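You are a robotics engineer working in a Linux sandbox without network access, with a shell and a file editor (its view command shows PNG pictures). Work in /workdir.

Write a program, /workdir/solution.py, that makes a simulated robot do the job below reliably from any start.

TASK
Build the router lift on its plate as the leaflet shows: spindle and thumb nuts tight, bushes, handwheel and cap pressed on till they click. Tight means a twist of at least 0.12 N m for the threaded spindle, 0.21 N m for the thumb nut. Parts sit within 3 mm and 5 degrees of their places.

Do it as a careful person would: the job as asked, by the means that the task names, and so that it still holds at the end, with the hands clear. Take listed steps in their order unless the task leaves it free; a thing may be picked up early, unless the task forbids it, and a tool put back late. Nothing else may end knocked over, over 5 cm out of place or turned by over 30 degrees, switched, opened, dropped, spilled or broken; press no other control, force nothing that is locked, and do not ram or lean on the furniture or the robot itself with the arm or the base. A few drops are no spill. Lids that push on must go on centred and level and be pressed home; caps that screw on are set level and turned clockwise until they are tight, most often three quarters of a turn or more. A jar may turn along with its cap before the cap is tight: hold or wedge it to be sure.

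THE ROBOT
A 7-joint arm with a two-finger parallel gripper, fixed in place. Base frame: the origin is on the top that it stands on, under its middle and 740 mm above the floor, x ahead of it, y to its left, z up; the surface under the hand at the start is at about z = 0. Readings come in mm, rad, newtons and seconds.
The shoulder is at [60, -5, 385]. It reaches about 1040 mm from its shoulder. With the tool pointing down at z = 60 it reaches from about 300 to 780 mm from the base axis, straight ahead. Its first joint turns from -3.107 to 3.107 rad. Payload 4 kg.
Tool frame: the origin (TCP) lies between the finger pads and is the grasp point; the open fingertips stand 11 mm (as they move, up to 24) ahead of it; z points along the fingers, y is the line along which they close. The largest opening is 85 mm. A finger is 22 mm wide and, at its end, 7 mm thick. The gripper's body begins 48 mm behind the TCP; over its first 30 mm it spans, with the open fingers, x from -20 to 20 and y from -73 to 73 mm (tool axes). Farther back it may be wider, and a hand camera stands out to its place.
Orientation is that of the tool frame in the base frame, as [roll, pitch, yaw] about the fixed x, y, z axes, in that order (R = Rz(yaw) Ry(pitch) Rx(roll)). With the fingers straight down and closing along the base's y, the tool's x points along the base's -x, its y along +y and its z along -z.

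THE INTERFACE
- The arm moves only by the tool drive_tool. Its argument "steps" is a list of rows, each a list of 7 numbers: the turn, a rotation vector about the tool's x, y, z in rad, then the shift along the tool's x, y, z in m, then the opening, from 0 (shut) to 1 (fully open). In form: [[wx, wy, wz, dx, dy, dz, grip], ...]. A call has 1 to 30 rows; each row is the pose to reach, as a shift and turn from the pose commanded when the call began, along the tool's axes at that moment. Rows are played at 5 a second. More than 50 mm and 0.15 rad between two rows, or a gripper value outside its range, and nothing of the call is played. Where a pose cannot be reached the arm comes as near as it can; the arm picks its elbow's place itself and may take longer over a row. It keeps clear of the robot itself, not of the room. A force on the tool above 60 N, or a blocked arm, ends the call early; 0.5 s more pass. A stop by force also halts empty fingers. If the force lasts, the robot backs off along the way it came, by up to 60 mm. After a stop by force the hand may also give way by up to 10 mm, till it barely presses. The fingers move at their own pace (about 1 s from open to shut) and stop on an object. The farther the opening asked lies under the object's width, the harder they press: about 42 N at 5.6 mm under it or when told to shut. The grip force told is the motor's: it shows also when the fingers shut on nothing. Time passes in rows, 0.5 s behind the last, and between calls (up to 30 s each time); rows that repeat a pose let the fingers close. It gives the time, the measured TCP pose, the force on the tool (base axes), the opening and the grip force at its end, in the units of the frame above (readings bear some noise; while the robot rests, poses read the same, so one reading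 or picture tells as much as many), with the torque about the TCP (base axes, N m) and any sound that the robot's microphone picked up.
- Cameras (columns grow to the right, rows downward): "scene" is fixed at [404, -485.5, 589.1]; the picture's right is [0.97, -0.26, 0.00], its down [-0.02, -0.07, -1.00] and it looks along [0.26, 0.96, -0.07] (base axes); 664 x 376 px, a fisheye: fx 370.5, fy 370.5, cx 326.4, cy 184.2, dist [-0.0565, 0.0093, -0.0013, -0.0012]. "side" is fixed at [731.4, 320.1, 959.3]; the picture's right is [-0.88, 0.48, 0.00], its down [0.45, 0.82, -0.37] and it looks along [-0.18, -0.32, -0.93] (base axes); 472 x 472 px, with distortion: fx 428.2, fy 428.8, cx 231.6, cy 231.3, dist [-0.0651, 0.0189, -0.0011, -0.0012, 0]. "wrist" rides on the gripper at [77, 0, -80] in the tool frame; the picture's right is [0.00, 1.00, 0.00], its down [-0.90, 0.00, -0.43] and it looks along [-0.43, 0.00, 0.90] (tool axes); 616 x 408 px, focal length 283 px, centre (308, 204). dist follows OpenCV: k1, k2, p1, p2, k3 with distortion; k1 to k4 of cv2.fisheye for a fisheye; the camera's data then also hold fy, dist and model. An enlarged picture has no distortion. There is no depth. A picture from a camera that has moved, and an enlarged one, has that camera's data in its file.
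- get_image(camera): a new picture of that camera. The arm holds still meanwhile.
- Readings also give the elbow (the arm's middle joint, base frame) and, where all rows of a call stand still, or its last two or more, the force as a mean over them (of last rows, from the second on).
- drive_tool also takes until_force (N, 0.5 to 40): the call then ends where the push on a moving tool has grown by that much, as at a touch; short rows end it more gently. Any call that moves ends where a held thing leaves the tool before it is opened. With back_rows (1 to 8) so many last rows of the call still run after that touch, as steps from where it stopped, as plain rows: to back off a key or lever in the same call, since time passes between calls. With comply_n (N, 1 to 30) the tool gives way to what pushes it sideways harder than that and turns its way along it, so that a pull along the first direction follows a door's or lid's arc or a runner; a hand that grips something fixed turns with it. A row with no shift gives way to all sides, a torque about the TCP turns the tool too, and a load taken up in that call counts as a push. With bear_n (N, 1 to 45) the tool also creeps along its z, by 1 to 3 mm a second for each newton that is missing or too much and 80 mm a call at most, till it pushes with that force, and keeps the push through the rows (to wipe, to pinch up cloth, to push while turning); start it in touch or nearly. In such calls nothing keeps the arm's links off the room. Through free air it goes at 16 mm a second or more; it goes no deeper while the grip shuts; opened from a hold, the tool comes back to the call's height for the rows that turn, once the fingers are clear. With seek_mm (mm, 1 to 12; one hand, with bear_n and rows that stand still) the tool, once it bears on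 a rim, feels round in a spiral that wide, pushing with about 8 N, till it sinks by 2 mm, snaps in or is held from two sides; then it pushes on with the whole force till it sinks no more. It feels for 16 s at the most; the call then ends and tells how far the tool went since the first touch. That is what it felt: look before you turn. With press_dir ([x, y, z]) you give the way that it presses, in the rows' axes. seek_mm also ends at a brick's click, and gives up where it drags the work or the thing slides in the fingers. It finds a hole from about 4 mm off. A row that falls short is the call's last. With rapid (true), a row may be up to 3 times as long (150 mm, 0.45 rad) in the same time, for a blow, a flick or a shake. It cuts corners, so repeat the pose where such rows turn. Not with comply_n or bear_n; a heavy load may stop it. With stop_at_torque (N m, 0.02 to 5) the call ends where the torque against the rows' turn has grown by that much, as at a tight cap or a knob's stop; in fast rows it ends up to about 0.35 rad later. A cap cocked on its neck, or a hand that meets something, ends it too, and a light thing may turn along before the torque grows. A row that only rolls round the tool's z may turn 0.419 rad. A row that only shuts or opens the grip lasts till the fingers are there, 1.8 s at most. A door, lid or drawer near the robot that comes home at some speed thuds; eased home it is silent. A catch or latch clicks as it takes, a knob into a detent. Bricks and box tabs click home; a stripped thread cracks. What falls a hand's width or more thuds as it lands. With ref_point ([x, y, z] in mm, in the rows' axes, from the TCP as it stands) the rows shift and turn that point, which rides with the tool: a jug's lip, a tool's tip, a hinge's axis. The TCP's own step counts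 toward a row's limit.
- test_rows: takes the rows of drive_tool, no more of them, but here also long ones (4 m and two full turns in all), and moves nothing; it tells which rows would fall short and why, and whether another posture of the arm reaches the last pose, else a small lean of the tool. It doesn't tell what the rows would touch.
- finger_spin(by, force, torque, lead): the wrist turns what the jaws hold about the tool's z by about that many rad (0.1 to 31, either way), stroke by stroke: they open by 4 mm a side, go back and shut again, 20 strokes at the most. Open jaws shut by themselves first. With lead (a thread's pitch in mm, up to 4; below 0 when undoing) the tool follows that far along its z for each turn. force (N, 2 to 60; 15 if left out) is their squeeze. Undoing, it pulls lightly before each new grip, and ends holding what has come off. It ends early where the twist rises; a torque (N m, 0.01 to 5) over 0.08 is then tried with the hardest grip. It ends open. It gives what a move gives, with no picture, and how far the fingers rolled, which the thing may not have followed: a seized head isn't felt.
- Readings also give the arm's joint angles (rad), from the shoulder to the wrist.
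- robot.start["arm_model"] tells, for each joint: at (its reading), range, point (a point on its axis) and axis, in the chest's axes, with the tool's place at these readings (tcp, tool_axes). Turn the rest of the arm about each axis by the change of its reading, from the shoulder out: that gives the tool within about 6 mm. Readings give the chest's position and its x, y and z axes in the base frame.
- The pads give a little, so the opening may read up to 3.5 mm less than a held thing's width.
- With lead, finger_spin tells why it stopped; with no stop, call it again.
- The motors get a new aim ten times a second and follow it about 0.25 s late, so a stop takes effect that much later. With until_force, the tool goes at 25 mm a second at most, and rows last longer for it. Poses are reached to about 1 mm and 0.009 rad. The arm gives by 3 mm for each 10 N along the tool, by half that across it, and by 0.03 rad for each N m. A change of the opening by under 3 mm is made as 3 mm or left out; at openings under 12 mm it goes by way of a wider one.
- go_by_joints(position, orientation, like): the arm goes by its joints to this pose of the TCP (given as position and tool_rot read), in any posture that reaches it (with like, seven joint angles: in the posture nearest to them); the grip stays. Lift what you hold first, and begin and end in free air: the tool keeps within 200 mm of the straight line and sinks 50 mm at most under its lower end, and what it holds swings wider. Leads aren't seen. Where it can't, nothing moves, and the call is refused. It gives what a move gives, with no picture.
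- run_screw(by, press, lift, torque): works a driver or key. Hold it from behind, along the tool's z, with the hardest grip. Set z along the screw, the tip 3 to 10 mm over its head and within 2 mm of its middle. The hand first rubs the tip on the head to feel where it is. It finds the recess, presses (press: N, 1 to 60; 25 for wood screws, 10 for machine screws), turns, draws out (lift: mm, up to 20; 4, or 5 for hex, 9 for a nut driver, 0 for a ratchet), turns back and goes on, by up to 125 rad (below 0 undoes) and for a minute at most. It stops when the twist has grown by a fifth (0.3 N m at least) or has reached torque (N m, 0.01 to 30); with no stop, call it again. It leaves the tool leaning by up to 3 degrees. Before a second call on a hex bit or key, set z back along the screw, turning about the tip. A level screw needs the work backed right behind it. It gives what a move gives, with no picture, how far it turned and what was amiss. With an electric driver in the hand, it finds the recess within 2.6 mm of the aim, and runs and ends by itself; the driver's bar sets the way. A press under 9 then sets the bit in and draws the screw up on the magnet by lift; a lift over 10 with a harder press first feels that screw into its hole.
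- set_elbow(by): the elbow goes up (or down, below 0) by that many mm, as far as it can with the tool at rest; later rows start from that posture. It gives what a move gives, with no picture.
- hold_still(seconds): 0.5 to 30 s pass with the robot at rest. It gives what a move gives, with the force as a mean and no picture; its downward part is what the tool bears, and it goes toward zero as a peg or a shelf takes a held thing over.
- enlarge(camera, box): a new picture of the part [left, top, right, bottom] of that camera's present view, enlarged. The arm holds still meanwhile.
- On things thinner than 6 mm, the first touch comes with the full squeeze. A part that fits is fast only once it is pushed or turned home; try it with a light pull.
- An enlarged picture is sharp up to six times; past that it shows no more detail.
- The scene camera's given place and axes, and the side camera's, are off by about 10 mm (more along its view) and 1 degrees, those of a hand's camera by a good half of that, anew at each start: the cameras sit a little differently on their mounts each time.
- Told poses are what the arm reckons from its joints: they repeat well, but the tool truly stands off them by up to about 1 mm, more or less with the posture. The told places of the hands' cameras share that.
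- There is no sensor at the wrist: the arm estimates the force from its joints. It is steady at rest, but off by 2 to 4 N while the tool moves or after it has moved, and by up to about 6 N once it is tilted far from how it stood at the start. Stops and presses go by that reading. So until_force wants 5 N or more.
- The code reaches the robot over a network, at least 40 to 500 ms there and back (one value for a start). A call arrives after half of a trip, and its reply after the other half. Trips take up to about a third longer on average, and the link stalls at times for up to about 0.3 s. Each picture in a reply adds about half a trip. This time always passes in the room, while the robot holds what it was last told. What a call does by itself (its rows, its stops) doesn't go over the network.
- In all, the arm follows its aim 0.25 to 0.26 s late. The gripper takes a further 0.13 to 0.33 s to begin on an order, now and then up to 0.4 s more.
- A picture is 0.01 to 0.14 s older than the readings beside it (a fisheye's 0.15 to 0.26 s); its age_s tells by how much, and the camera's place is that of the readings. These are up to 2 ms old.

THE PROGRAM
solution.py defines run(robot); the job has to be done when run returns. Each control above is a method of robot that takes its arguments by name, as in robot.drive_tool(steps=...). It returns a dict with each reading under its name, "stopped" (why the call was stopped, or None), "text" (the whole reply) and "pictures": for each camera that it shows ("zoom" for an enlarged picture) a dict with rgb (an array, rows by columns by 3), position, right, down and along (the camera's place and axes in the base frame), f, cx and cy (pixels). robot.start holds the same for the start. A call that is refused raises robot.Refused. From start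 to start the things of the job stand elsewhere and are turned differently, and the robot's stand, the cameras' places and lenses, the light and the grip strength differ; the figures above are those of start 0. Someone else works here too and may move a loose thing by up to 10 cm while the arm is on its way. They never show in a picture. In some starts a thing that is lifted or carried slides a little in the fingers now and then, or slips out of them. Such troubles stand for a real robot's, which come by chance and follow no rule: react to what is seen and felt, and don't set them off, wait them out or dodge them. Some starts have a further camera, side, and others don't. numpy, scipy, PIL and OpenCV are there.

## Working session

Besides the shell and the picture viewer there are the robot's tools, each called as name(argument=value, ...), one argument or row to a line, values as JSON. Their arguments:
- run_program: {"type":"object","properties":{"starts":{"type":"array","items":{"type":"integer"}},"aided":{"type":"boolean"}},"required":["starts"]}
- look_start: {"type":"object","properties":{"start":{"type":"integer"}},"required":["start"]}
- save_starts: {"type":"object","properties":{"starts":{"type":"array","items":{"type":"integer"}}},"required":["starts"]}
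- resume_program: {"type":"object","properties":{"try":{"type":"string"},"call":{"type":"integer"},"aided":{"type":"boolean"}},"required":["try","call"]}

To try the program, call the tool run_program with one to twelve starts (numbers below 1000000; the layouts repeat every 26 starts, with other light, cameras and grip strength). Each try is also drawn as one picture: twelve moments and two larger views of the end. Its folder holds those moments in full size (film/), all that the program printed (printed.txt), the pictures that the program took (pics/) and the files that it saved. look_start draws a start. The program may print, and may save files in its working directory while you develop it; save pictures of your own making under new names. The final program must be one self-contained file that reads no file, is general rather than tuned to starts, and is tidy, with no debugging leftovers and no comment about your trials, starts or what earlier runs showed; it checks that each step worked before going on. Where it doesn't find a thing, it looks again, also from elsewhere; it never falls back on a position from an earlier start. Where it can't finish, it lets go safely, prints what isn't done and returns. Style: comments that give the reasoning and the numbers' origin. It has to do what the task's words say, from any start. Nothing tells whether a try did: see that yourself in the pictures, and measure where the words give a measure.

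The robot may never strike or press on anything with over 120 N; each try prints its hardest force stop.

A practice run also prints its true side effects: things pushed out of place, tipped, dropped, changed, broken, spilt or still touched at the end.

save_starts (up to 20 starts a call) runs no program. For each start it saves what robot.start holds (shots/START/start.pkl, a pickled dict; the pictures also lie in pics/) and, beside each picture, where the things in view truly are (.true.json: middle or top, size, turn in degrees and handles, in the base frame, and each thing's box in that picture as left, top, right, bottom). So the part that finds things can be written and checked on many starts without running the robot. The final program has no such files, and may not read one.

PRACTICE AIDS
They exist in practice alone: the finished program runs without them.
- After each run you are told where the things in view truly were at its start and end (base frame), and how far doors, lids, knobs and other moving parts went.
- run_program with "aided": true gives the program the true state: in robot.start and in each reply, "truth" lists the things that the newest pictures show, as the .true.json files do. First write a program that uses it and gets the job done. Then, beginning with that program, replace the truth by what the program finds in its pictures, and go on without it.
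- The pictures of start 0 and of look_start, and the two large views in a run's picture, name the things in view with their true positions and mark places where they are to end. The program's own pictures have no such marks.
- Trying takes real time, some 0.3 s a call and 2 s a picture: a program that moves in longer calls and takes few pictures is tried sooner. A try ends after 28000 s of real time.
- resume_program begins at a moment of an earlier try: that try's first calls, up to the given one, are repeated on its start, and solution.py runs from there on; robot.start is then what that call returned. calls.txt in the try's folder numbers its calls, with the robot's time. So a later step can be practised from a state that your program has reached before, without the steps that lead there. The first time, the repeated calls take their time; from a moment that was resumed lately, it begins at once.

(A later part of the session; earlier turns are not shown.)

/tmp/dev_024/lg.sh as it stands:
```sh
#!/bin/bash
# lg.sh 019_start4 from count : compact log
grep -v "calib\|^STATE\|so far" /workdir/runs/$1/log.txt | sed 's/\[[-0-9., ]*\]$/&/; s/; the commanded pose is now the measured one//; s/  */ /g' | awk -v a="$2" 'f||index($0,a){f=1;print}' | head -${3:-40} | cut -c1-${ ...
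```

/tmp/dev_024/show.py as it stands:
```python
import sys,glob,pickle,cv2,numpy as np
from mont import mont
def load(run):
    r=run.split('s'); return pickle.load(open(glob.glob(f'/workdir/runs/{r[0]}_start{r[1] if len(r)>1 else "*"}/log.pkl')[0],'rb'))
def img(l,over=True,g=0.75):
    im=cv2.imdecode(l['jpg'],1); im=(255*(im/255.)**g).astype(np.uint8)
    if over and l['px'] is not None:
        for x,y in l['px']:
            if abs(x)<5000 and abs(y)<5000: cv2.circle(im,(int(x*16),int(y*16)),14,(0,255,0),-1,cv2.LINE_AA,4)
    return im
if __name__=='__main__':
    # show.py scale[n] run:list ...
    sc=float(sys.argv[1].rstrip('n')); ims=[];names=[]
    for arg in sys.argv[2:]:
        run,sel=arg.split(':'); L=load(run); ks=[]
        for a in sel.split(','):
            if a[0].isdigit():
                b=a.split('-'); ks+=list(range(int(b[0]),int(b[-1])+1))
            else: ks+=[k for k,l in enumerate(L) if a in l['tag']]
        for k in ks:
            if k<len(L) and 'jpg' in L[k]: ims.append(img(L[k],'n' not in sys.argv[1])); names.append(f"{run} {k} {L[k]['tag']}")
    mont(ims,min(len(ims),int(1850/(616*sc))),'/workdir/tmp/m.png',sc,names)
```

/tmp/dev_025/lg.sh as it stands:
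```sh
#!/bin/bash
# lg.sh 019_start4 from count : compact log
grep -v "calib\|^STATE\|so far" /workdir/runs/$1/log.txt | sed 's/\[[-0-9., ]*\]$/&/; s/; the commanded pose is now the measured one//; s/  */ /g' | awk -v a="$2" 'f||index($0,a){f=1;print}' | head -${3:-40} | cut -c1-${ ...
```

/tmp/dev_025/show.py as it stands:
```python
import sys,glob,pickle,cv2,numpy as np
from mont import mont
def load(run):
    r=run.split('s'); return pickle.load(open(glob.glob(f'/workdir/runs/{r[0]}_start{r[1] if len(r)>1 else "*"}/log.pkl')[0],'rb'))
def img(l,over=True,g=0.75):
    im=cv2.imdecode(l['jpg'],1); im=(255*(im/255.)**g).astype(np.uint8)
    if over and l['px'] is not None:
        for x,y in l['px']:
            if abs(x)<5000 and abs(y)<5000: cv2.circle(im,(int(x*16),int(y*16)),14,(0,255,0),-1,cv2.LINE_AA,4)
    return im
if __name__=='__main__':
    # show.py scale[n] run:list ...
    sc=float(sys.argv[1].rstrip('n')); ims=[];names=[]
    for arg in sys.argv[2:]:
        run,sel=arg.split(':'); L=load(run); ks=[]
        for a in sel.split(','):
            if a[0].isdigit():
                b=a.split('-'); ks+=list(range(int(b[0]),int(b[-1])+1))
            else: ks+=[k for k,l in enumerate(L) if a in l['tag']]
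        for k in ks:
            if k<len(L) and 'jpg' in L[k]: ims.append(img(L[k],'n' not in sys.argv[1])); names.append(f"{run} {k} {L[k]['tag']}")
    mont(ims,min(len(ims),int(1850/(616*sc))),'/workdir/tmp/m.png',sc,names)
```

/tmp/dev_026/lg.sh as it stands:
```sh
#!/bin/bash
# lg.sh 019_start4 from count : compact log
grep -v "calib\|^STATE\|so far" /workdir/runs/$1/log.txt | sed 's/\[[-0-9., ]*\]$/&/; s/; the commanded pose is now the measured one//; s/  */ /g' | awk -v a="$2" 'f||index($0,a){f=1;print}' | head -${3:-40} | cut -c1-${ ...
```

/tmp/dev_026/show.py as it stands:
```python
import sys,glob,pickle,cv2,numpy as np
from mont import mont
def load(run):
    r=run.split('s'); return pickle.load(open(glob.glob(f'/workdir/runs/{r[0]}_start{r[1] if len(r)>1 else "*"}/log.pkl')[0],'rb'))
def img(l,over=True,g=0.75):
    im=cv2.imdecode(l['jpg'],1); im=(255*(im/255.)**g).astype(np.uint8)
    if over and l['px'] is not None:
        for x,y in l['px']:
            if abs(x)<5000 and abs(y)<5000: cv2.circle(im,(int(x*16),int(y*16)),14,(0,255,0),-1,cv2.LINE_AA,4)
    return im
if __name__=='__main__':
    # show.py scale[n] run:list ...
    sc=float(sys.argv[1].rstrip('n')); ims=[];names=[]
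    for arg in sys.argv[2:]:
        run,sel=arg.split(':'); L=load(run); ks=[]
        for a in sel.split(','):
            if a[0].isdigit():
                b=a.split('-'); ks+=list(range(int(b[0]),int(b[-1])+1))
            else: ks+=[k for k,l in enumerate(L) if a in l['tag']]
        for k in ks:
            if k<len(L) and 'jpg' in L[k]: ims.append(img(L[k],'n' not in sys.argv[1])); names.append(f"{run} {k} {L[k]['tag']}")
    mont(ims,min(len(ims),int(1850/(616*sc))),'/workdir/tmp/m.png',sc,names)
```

```bash
cd /workdir/dev; python3 show.py 1n 026s82:162,163,164,170 026s83:39,40,41,end >/dev/null; cp ../tmp/m.png ../tmp/m1.png;  ./lg.sh 026_start84 "STEP 11" 42 130; ./lg.sh 026_start90 "STEP 17" 45 130; ./lg.sh 026_start86 "STEP 14" 60 130
```

```text
STEP 11 bridge call 313 t 721.8 real 842 carry
[143] c318 leaflet
[144] c320 sight stud 1.0 [-0.458 -0.706 0.033]
[145] c322 sight stud 1.0 [-0.33 0.201 0.03 ]
[146] c322 studs [ 0.456 -0.102 0.031] 0.004
[147] c324 sight guide rod 1.0 [0.313 0.278 0.023]
[148] c326 sight guide rod 1.0 [-0.153 0.144 0.024]
[149] c328 sight bridge 0.997 [ 0.583 -0.157 0.027]
[150] c328 grasps 4 4 5.621
[151] c328 plan 5.621 7 -3.141 -0.0 8.0
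[152] c330 sight bridge 0.938 [-0.007 0.003 -0.022]
[153] c333 gripped 31.9 36.6 -0.0 8.0 -3.141
TROUBLE forced carry drop at [ 0. -94. 205.]
[154] c340 sight bridge 0.213 [ 1.569 6.003 -0.005]
[155] c345 search 7 [123.169 121.553 119.02 ]
[156] c349 above [1.743 1.649 1.74 1.649 1.736]
[157] c349 beside 1.743 [ 2.828 -110.924 13.859] 0.132
[158] c349 grasps 4 0 -33.562
[159] c353 drag True -2.167 45 -1.566 0.0 [1.5 0.2 1.8]
[160] c354 dragged [ 32.138 31.84 -19.267] [1.2 1. 0.5]
[161] c360 above [0.453 0.436 0.436]
[162] c360 beside 0.453 [ 2.975 -144.939 16.724] 0.121
[163] c365 search 7 [121.457 120.815 119.395]
[164] c369 above [1.686 1.696 1.686 1.693 1.696]
[165] c369 beside 1.696 [ 2.45 -111.967 13.555] 0.125
[166] c369 grasps 4 0 -32.562
[167] c373 drag True -2.206 45 -1.566 0.0 [0.9 1.2 1.4]
[168] c374 dragged [ 31.533 32.17 -19.406] [1.4 0.6 1.2]
[169] c380 above [0.432 0.432 0.436]
[170] c380 beside 0.436 [ 6.211 -144.947 15.216] 0.239
[171] c385 search 7 [120.165 119.999 115.682]
[172] c389 above [1.774 1.767 1.77 1.77 1.764]
[173] c389 beside 1.774 [ 3.175 -111.803 13.618] 0.129
[174] c389 grasps 4 0 -32.562
[175] c393 drag True -2.505 45 -1.566 0.0 [0.7 1.5 2.8]
[176] c394 dragged [ 32.262 33.673 -20.305] [0.6 0.6 1.4]
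[177] c400 above [0.28 0.436 0.446]
[178] c400 beside 0.446 [ 6.389 -145.255 17.616] 0.29
[179] c405 search 7 [119.992 119.901 117.534]
[180] c409 above [1.76 1.764 1.767 1.764 1.76 ]
[181] c409 beside 1.767 [ 3.087 -111.739 13.726] 0.125
[182] c409 grasps 4 0 -32.562
STEP 17 thumb nut call 491 t 1184.7 real 1495 carry
[223] c496 leaflet
[224] c498 sight thumb nut 0.893 [ 0.032 -0.22 -0.041]
[225] c498 grasps 42 42 17.594
[226] c498 plan 17.094 14.0 -1.727 -0.0 10.0
[227] c500 sight thumb nut 0.851 [-0.101 0.026 0.136]
[228] c503 gripped 29.6 45.9 -0.0 10.0 -1.727
 <505 drive_tool> heard: thud [-0.225, 0.471, -0.384, 1.948, 0.244, 0.77, 1.161] [449.9, 23.7, 226.4]
TROUBLE forced carry drop at [119. 10. 208.]
[229] c510 sight thumb nut 0.253 [ 1.062 -0.019 0.008]
[230] c515 search 2 [26.311 25.764 22.492]
[231] c519 above [0.473 0.477 0.65 1.671 1.039 1.377 0.959 0.959 0.905 0.978 0.951]
[232] c519 beside 1.671 [153.169 4.32 8.919] 0.14
[233] c519 grasps 40 1 3.871
[234] c519 plan 3.871 14.0 -0.076 -0.156 13.363
[235] c522 sight thumb nut 0.862 [-0.08 0.499 0.167]
[236] c524 met 9.58 [-0.7 1. 1.3]
TROUBLE the fingers met something
[237] c531 search 2 [27.896 25.165 20.614]
[238] c535 above [0.423 0.447 0.616 1.054 1.666 0.937 1.686 0.928 0.977 0.925 0.928]
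[239] c535 beside 1.686 [153.033 4.312 8.626] 0.147
[240] c535 grasps 40 1 3.871
[241] c535 plan 3.871 14.0 -0.06 -0.156 13.448
[242] c538 sight thumb nut 0.862 [-0.224 0.581 0.171]
[243] c540 met 9.32 [-1.2 1. 3. ]
TROUBLE the fingers met something
[244] c548 above [1.676 1.676 1.326 1.05 0.95 0.948 1.058 0.945 0.948]
[245] c548 beside 1.676 [152.96 4.371 8.194] 0.145
[246] c548 grasps 40 0 4.625
[247] c552 drag True -1.768 30 -1.179 -0.3 [-1.5 1.7 3.1]
[248] c553 dragged [11.755 27.993 -7.468] [-1.7 1.1 1. ]
[249] c559 above [0. 0.904 1.28 1.196 0.504 0. 0.577 0.657 0.636]
[250] c559 beside 1.28 [155.15 0.72 7.296] 0.022
[251] c566 search 3 [20.903 18.754 18.39 ]
[252] c570 above [0.377 0.446 0. 0.984 1.608 1.605 1.064 1.061 0.729 1.07 1.068]
[253] c570 beside 1.605 [154.808 0.202 7.56 ] 0.003
[254] c570 grasps 420 2 8.125
[255] c570 plan 5.621 14.0 0.044 -0.156 9.994
[256] c574 sight thumb nut 0.869 [ 0.109 -0.325 0.29 ]
[257] c576 met 8.409 [-0.5 1.6 2.6]
TROUBLE the fingers met something
[258] c582 sight thumb nut 0.865 [-0.105 0.009 -0.005]
[259] c582 grasps 420 2 8.125
[260] c582 plan 5.621 14.0 0.044 -0.156 9.994
[261] c588 sight thumb nut 0.902 [ 0.028 -0.045 0.456]
STEP 14 pillar washer call 513 t 1167.5 real 1233 carry
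[218] c518 leaflet
[219] c520 sight pillar washer 0.797 [ 0.391 -0.086 0.079]
[220] c520 grasps 42 42 10.117
[221] c520 plan 10.117 14.0 -2.621 -0.0 5.5
[222] c522 sight pillar washer 0.935 [-0.029 0.073 0.374]
[223] c525 gripped 20.8 40.0 -0.0 5.5 -2.621
 <527 drive_tool> heard: thud [0.457, 0.26, -0.031, 1.475, 0.003, 1.41, -0.756] [428.4, 195.4, 430.8]
TROUBLE forced carry drop at [256. -96. 412.]
[224] c532 sight pillar washer 0.48 [ 0.973 -0.897 0.003]
[225] c537 search 3 [72.231 71.97 69.697]
[226] c541 above [0.773 1.351 0.831 1.352 1.417 1.356 1.419 1.324 0. ]
[227] c541 beside 1.419 [ 257.429 -134.497 1.419] 0.044
[228] c541 grasps 420 4 4.375
[229] c541 plan 4.375 14.0 -1.341 -0.156 2.266
[230] c545 sight pillar washer 0.097 [1.733 0.383 0.061]
TROUBLE it is no longer where it was seen
[231] c552 search 3 [73.569 71.643 69.819]
[232] c556 above [0. 1.482 1.493 1.538 1.491 1.482 0.838 1.484 0. ]
[233] c556 beside 1.538 [ 257.374 -134.344 0.975] 0.032
[234] c556 grasps 420 4 6.875
[235] c556 plan 6.875 14.0 -1.341 0.002 2.238
[236] c560 sight pillar washer 0.084 [0.129 2.464 0.048]
TROUBLE it is no longer where it was seen
[237] c564 sight pillar washer 0.757 [-0.012 -0.209 0.091]
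[238] c564 grasps 420 2 6.875
[239] c564 plan 6.875 14.0 -1.341 0.002 2.238
[240] c568 sight pillar washer 0.084 [0.437 2.482 0.136]
TROUBLE it is no longer where it was seen
[241] c575 search 2 [71.277 69.786 69.102]
[242] c579 above [1.533 0.797 1.518 1.516 1.545 1.538 1.563 1.553 0. ]
[243] c579 beside 1.553 [ 257.217 -134.294 1.291] 0.026
[244] c579 grasps 420 0 6.875
[245] c583 drag True 0.254 15 0.392 -0.3 [0.5 0.3 1.2]
[246] c584 dragged [-9.412 6.065 -0.046] [ 4.3 -1.9 10.5]
[247] c588 sight pillar washer 0.791 [-2.044 -0.58 0.115]
[248] c588 grasps 420 11 8.367
[249] c588 plan 8.367 14.0 -1.568 0.002 2.238
[250] c592 sight pillar washer 0.11 [-0.006 -0.011 0.328]
TROUBLE it is no longer where it was seen
[251] c596 sight pillar washer 0.791 [-0.395 0.009 0.107]
[252] c596 grasps 420 6 7.613
[253] c596 plan 7.613 14.0 -1.567 0.002 2.238
[254] c600 sight pillar washer 0.2 [-0.005 -0.007 0.237]
TROUBLE it is no longer where it was seen
[255] c607 search 3 [84.402 82.524 81.699]
[256] c611 above [1.537 1.522 1.559 1.556 1.561 1.543 1.543 1.535 0. ]
[257] c611 beside 1.561 [ 269.817 -129.768 0.768] 0.012
[258] c611 grasps 420 2 8.367
[259] c611 plan 8.367 14.0 -1.567 0.002 2.238
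[260] c615 sight pillar washer 0.199 [0.004 0.01 0.145]
TROUBLE it is no longer where it was seen
[261] c619 sight pillar washer 0.797 [-0.357 -0.372 0.112]
[262] c619 grasps 420 2 8.617
[263] c619 plan 8.617 14.0 -1.568 0.002 2.238
[264] c623 sight pillar washer 0.147 [0.003 0.01 0.224]
TROUBLE it is no longer where it was seen
[265] c630 search 3 [83.795 83.052 82.16 ]
[266] c634 above [1.394 1.39 1.394 1.418 1.409 1.4 1.414 1.435 1.398]
[267] c634 beside 1.435 [ 269.458 -130.039 1.423] 0.024
```

View /workdir/tmp/m1.png

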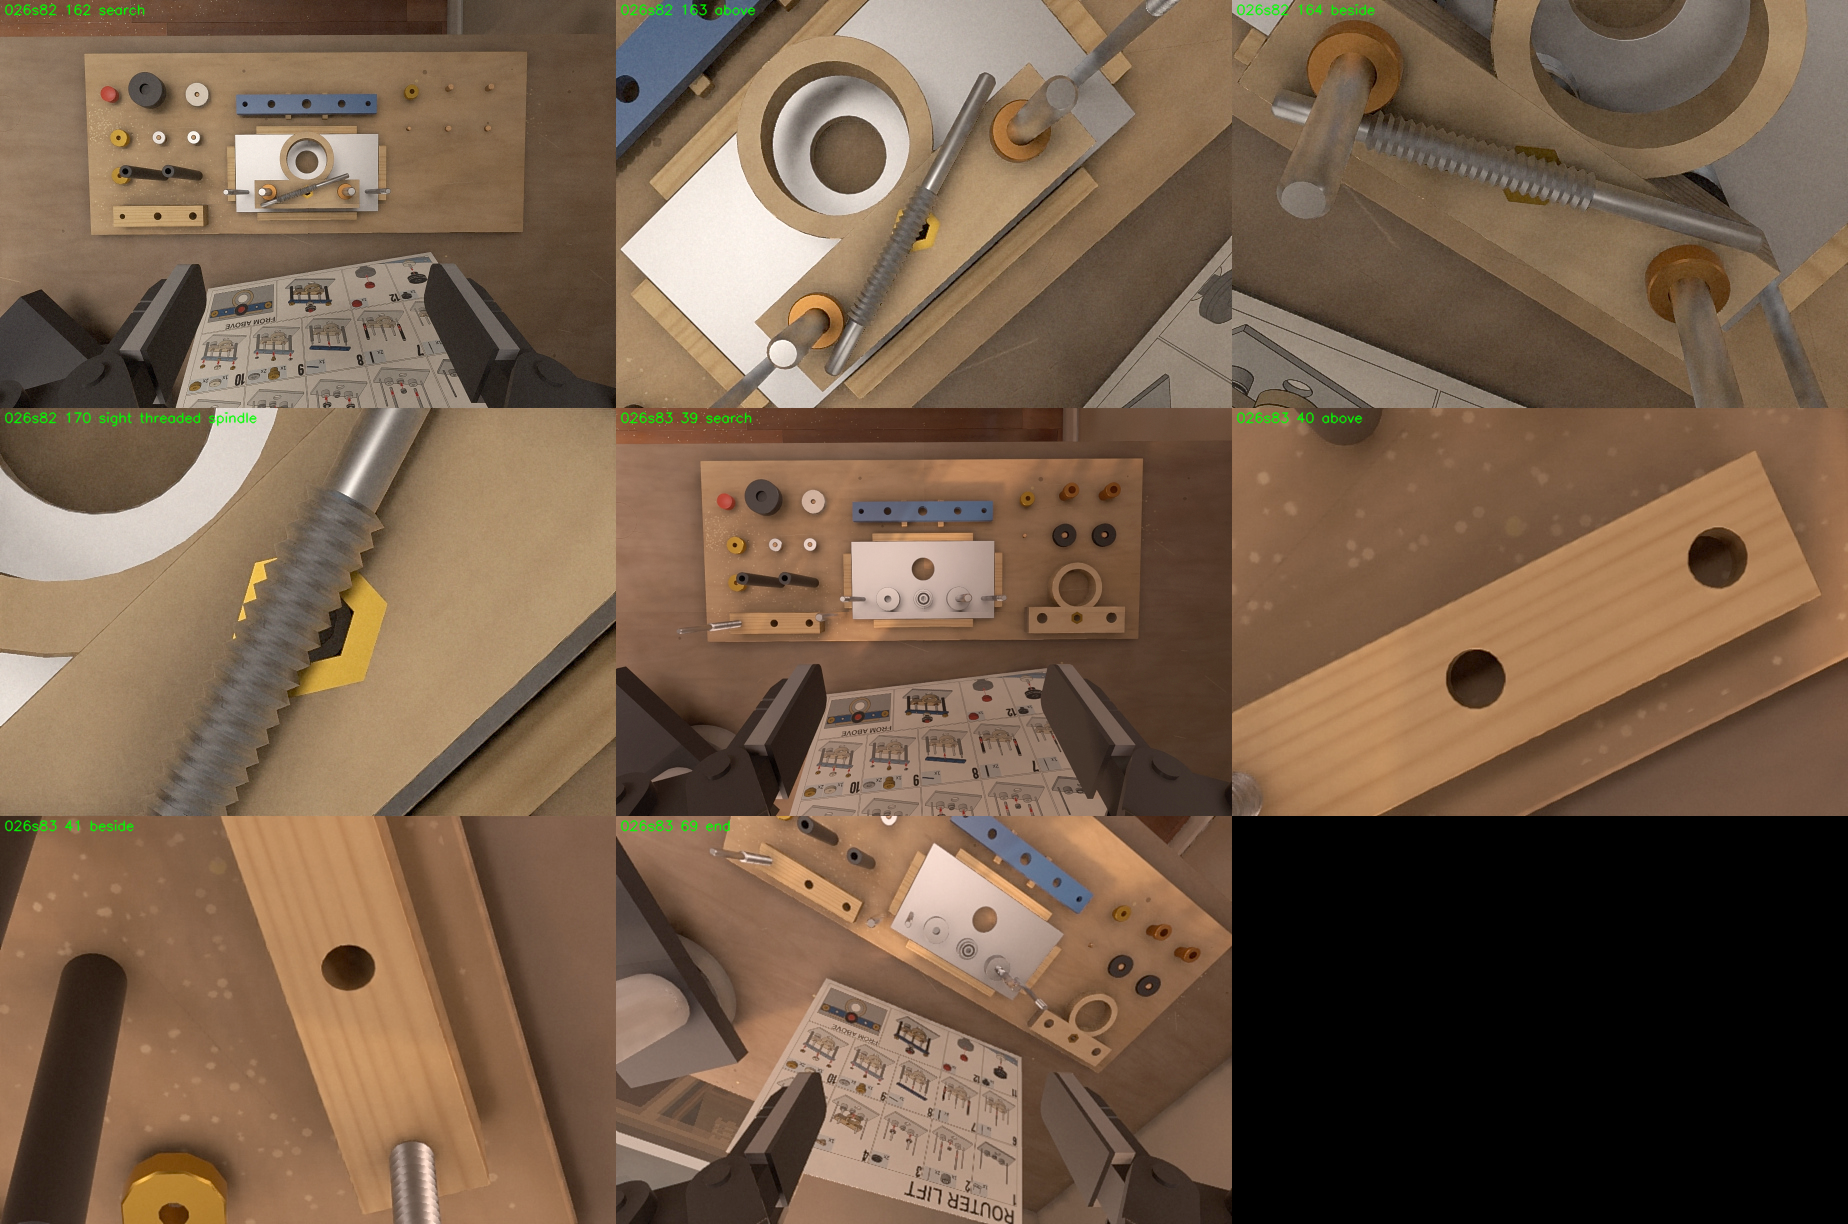

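```bash
cd /workdir/dev; python3 show.py 1 026s90:231,235,252,256 026s86:226,230 026s84:156,157 026s79:64 >/dev/null; ./lg.sh 026_start90 "[261]" 75 130 | grep "plan\|met\|beside\|drag"; ./lg.sh 026_start79 "STEP 13" 40 130; ./lg.sh 026_start79 "STEP 5" 16 130
```

```text
[262] c590 met 8.248 [-1.3 1.3 1.8]
TROUBLE the fingers met something
[265] c601 beside 1.645 [155.027 0.204 7.907] 0.007
[267] c601 plan 5.621 14.0 0.044 -0.156 9.994
[269] c607 met 8.822 [-0.8 1.4 3.6]
TROUBLE the fingers met something
[272] c617 drag True 0.205 15 -1.572 -0.3 [-0.8 1.8 2.1]
[273] c618 dragged [11.664 9.545 0.105] [-2.2 1.4 8.7]
[277] c633 beside 1.621 [155.031 -4.146 7.274] 0.011
[279] c633 plan 5.621 14.0 0.051 -0.156 9.994
[281] c639 met 8.429 [-0.3 1.3 1.3]
TROUBLE the fingers met something
[284] c645 plan 5.621 14.0 0.053 -0.156 9.994
[286] c653 met 7.995 [-0.4 1.9 2.3]
TROUBLE the fingers met something
[289] c664 beside 0.686 [-51.204 32.632 138.827] 1.441
[291] c670 beside 1.045 [56.616 32.341 27.566] 1.6
[293] c674 beside 0.709 [-1.805 42.952 48.008] 1.518
[296] c679 beside 0.804 [33.083 43.64 17.285] 1.63
[299] c688 beside 0.743 [-37.738 29.891 66.421] 1.371
[301] c692 beside 1.638 [155.318 -4.546 7.742] 0.007
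[303] c692 plan 5.621 14.0 0.052 -0.156 9.994
[305] c698 met 8.848 [-0.8 1.2 1.9]
TROUBLE the fingers met something
[308] c711 beside 1.602 [155.249 -4.428 7.147] 0.007
[310] c711 plan 5.621 14.0 0.052 -0.156 9.994
[312] c717 met 8.664 [0.2 1. 0.1]
TROUBLE the fingers met something
[315] c723 plan 5.621 14.0 0.052 -0.156 9.994
[317] c731 met 8.482 [-1.2 1.6 0.8]
TROUBLE the fingers met something
[320] c742 beside 0.82 [27.485 43.567 48.716] 1.555
[322] c748 beside 0.753 [-67.82 40.136 89.381] 1.437
[324] c752 beside 1.607 [155.141 -4.336 7.264] 0.006
[326] c756 drag True 0.087 15 -1.572 -0.3 [-2. 1.5 2.4]
[327] c757 dragged [10.048 8.689 0.187] [-4. 0.2 8.8]
STEP 13 pillar washer call 388 t 810.9 real 923 carry
[175] c393 leaflet
[176] c395 sight pillar washer 0.743 [0.562 0.068 0.058]
[177] c395 grasps 42 42 10.117
[178] c395 plan 10.117 14.0 -2.608 -0.0 5.5
[179] c397 sight pillar washer 0.903 [-0.033 -0.017 -0.354]
[180] c400 gripped 20.5 47.9 -0.0 5.5 -2.608
 <403 drive_tool> heard: thud [0.028, 0.752, 0.241, 1.452, -0.204, 0.965, 0.262] [597.4, -57.5, 200.7]
TROUBLE forced carry drop at [-92. 14. 181.]
[181] c409 sight pillar washer 0.351 [ 0.352 -0.843 0.01 ]
[182] c414 search 2 [66.027 63.901 59.886]
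[183] c418 above [1.238 1.207 1.23 1.226 1.226 1.249 1.219 1.126 0. ]
[184] c418 beside 1.249 [-112.722 58.219 1.523] 0.017
[185] c418 grasps 420 9 4.625
[186] c418 plan 4.625 7.0 1.482 0.002 2.208
[187] c424 sight pillar washer 0.942 [-0.075 0.002 0.102]
[188] c426 met 17.42 [-0.5 -0.1 0.6]
TROUBLE the fingers met something
[189] c435 search 2 [66.64 66.079 63.742]
[190] c439 above [1.403 1.411 1.384 1.411 1.397 1.383 1.403 1.397 1.384]
[191] c439 beside 1.411 [-112.718 58.236 1.563] 0.009
[192] c439 grasps 420 0 4.621
[193] c443 drag True -0.229 15 -2.357 0.6 [-0.1 0.3 3.2]
[194] c444 dragged [15.854 -0.376 -0.529] [-3. -2.3 9.6]
[195] c450 sight pillar washer 0.777 [ 0.055 -1.577 0.063]
[196] c450 grasps 420 5 2.344
[197] c450 plan 2.121 14.0 1.987 -0.314 2.284
[198] c454 sight pillar washer 0.966 [ 0.05 0.03 -0.614]
[199] c457 gripped 20.5 48.0 -0.314 2.284 -4.297
[200] c460 held pillar washer [0.915 0.8 0.8 ] [ 0.275 0.201 -0.425] [ 0. -0.004 -0. ] 20.5
[201] c461 sight stud 0.85 [-0.181 0.127 0.029]
[202] c463 entry False 133.005 [ 0.55 -0.015] [ 0.4 0.8 -0.4]
[203] c464 down False 130.505 [ 1.3 0.6 -0.3]
[204] c468 seated pillar washer 0.839 [-0.543 -0.622 -0.62 ]
STEP 14 pillar washer call 468 t 975.4 real 1071 
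[205] c473 leaflet
[206] c475 sight pillar washer 0.791 [ 0.509 -0.046 0.069]
[207] c475 grasps 42 42 9.875
[208] c475 plan 9.125 14.0 -1.731 -0.0 5.5
[209] c477 sight pillar washer 0.903 [-0.125 -0.041 -0.64 ]
STEP 5 carriage call 141 t 228.1 real 243 
[65] c146 leaflet
[66] c148 sight carriage 0.976 [0.209 0.362 0.015]
[67] c148 grasps 4 4 49.375
[68] c148 plan 49.375 14.0 3.141 0.15 10.987
[69] c150 sight carriage 0.054 [ 0.002 4.048 -0.018]
TROUBLE it is no longer where it was seen
[70] c156 sight carriage 0.07 [ 3.464 1.926 -0.008]
[71] c161 search 7 [238.139 237.283 236.258]
[72] c165 above [1.881 1.876 1.876 1.873 1.873]
[73] c165 beside 1.881 [-296.811 -6.084 11.164] 0.003
[74] c165 grasps 4 4 49.375
[75] c165 plan 49.375 14.0 -3.121 0.15 10.987
[76] c168 sight carriage 0.844 [-0.049 -0.209 0.098]
[77] c171 gripped 47.7 46.3 0.15 10.987 -3.121
[78] c174 held carriage [0.849 0.75 0.743] [ 0.358 0.12 -0.24 ] [-0.003 -0.004 0.008] 47.7
```

View /workdir/tmp/m.png

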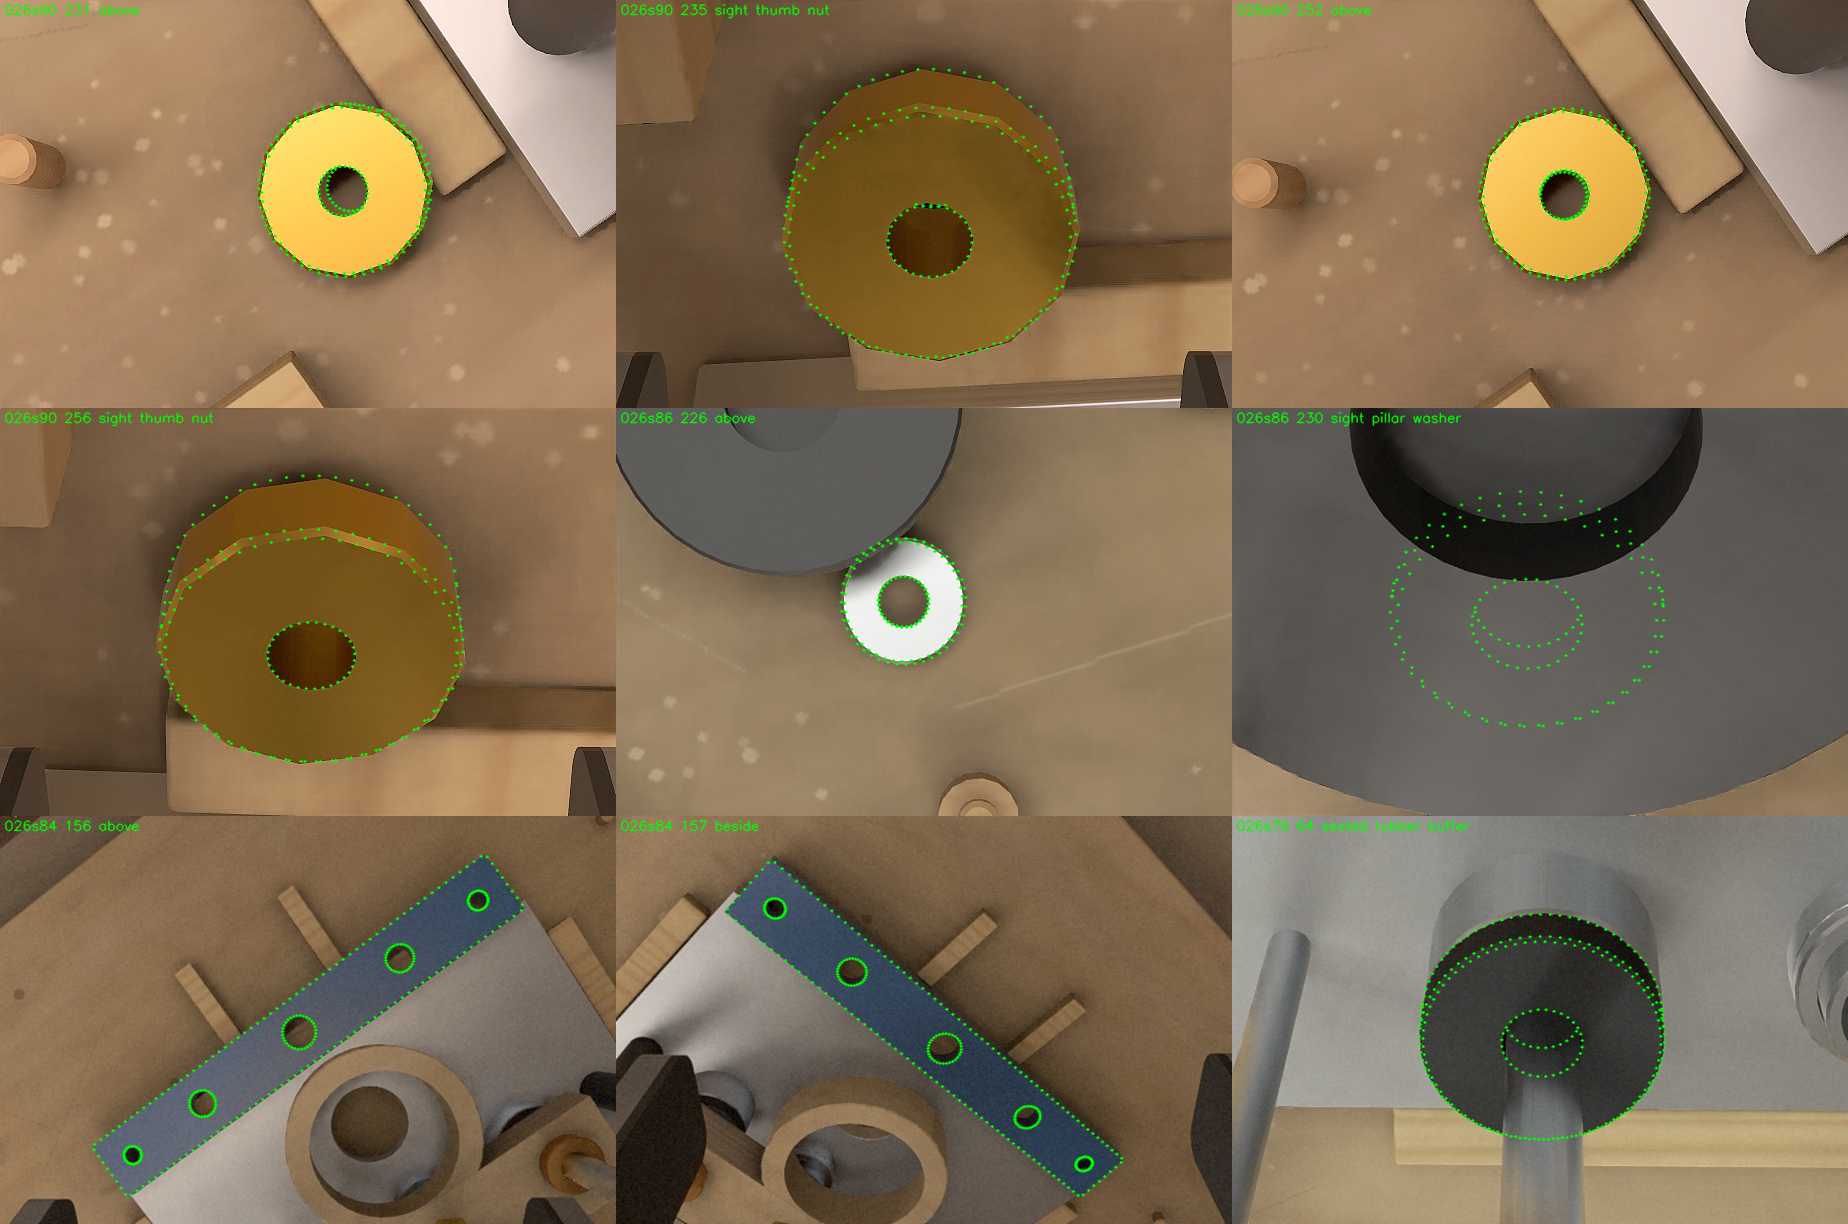

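```bash
cd /workdir; ls runs/026_start90/film/; python3 - <<'E'
import cv2,glob,numpy as np
fs=sorted(glob.glob('/workdir/runs/026_start90/film/*'))
print([ (f.split('/')[-1],cv2.imread(f).shape) for f in fs][:3])
E
```

```text
00_0s.png
01_57s.png
02_100s.png
03_169s.png
04_274s.png
05_381s.png
06_661s.png
07_860s.png
08_1110s.png
09_1381s.png
10_1620s.png
11_1964s.png
[('00_0s.png', (400, 640, 3)), ('01_57s.png', (400, 640, 3)), ('02_100s.png', (400, 640, 3))]
```

View /workdir/runs/026_start90/film.png

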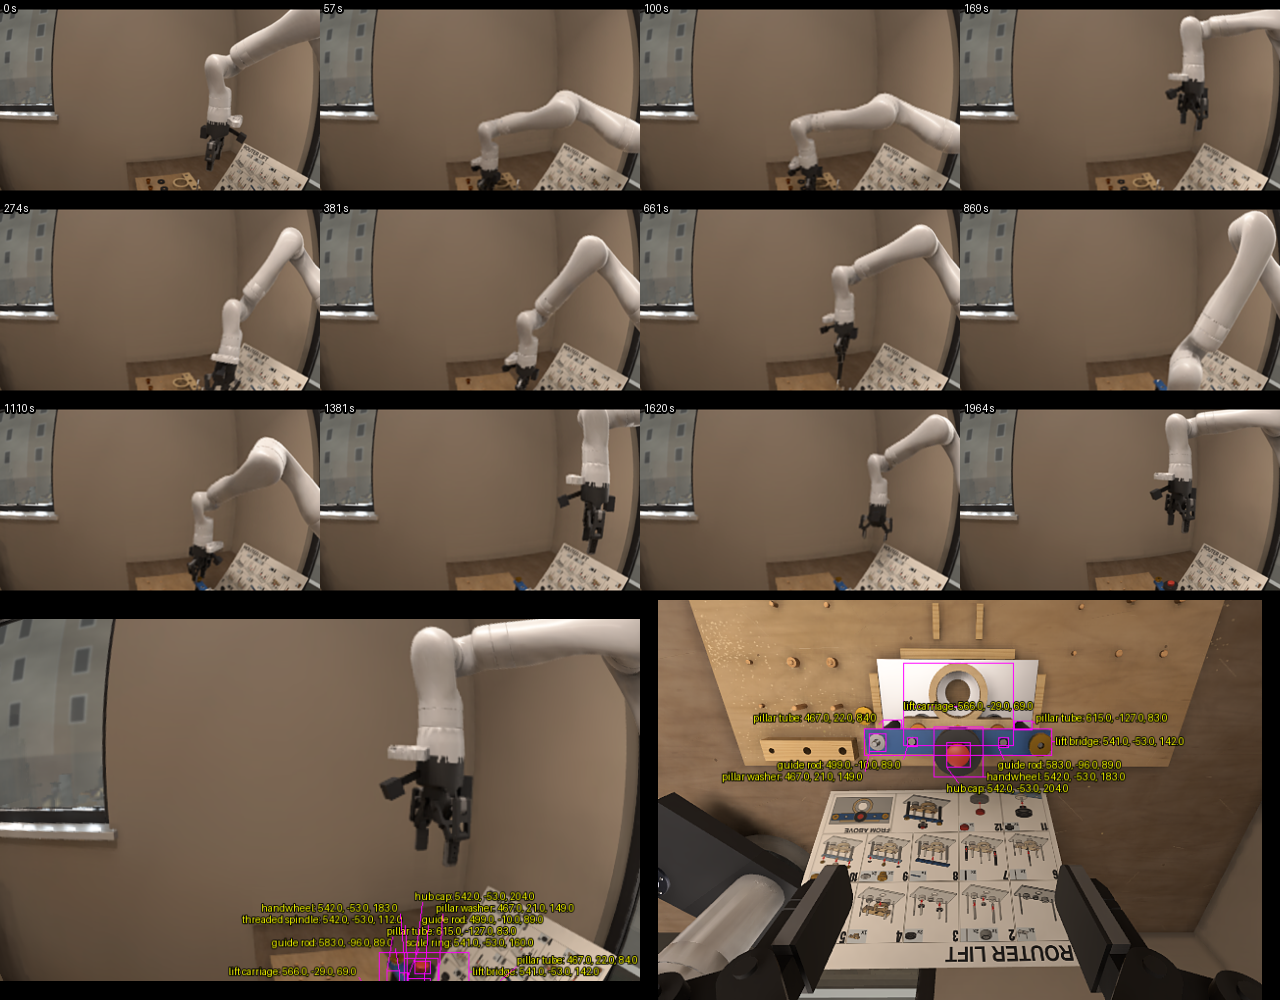

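```bash
cd /workdir; python3 - <<'E'
import cv2,numpy as np
a=cv2.imread('runs/026_start90/film/09_1381s.png')[0:330,420:640]; b=cv2.imread('runs/026_start90/film/00_0s.png')[70:400,330:550]; c=cv2.imread('runs/026_start90/film/06_661s.png')[70:400,290:510]
m=np.hstack([cv2.resize(((x/255.)**0.6*255).astype(np.uint8),None,fx=3,fy=3,interpolation=cv2.INTER_CUBIC) for x in (a,b,c)]); cv2.imwrite('tmp/m.png',m)
E
grep -n " 138[0-9]\b\| 138[0-9]\.\| 137[0-9]\." runs/026_start90/calls.txt | cut -c1-200 | head; ls shots | head -30
```

```text
578:578 1371.6 s drive_tool
579:579 1373.8 s drive_tool
580:580 1380.9 s go_by_joints
581:581 1383.7 s drive_tool
582:582 1383.8 s enlarge
583:583 1388.9 s drive_tool
0
1
10
11
12
2
3
4
5
6
8
9
```

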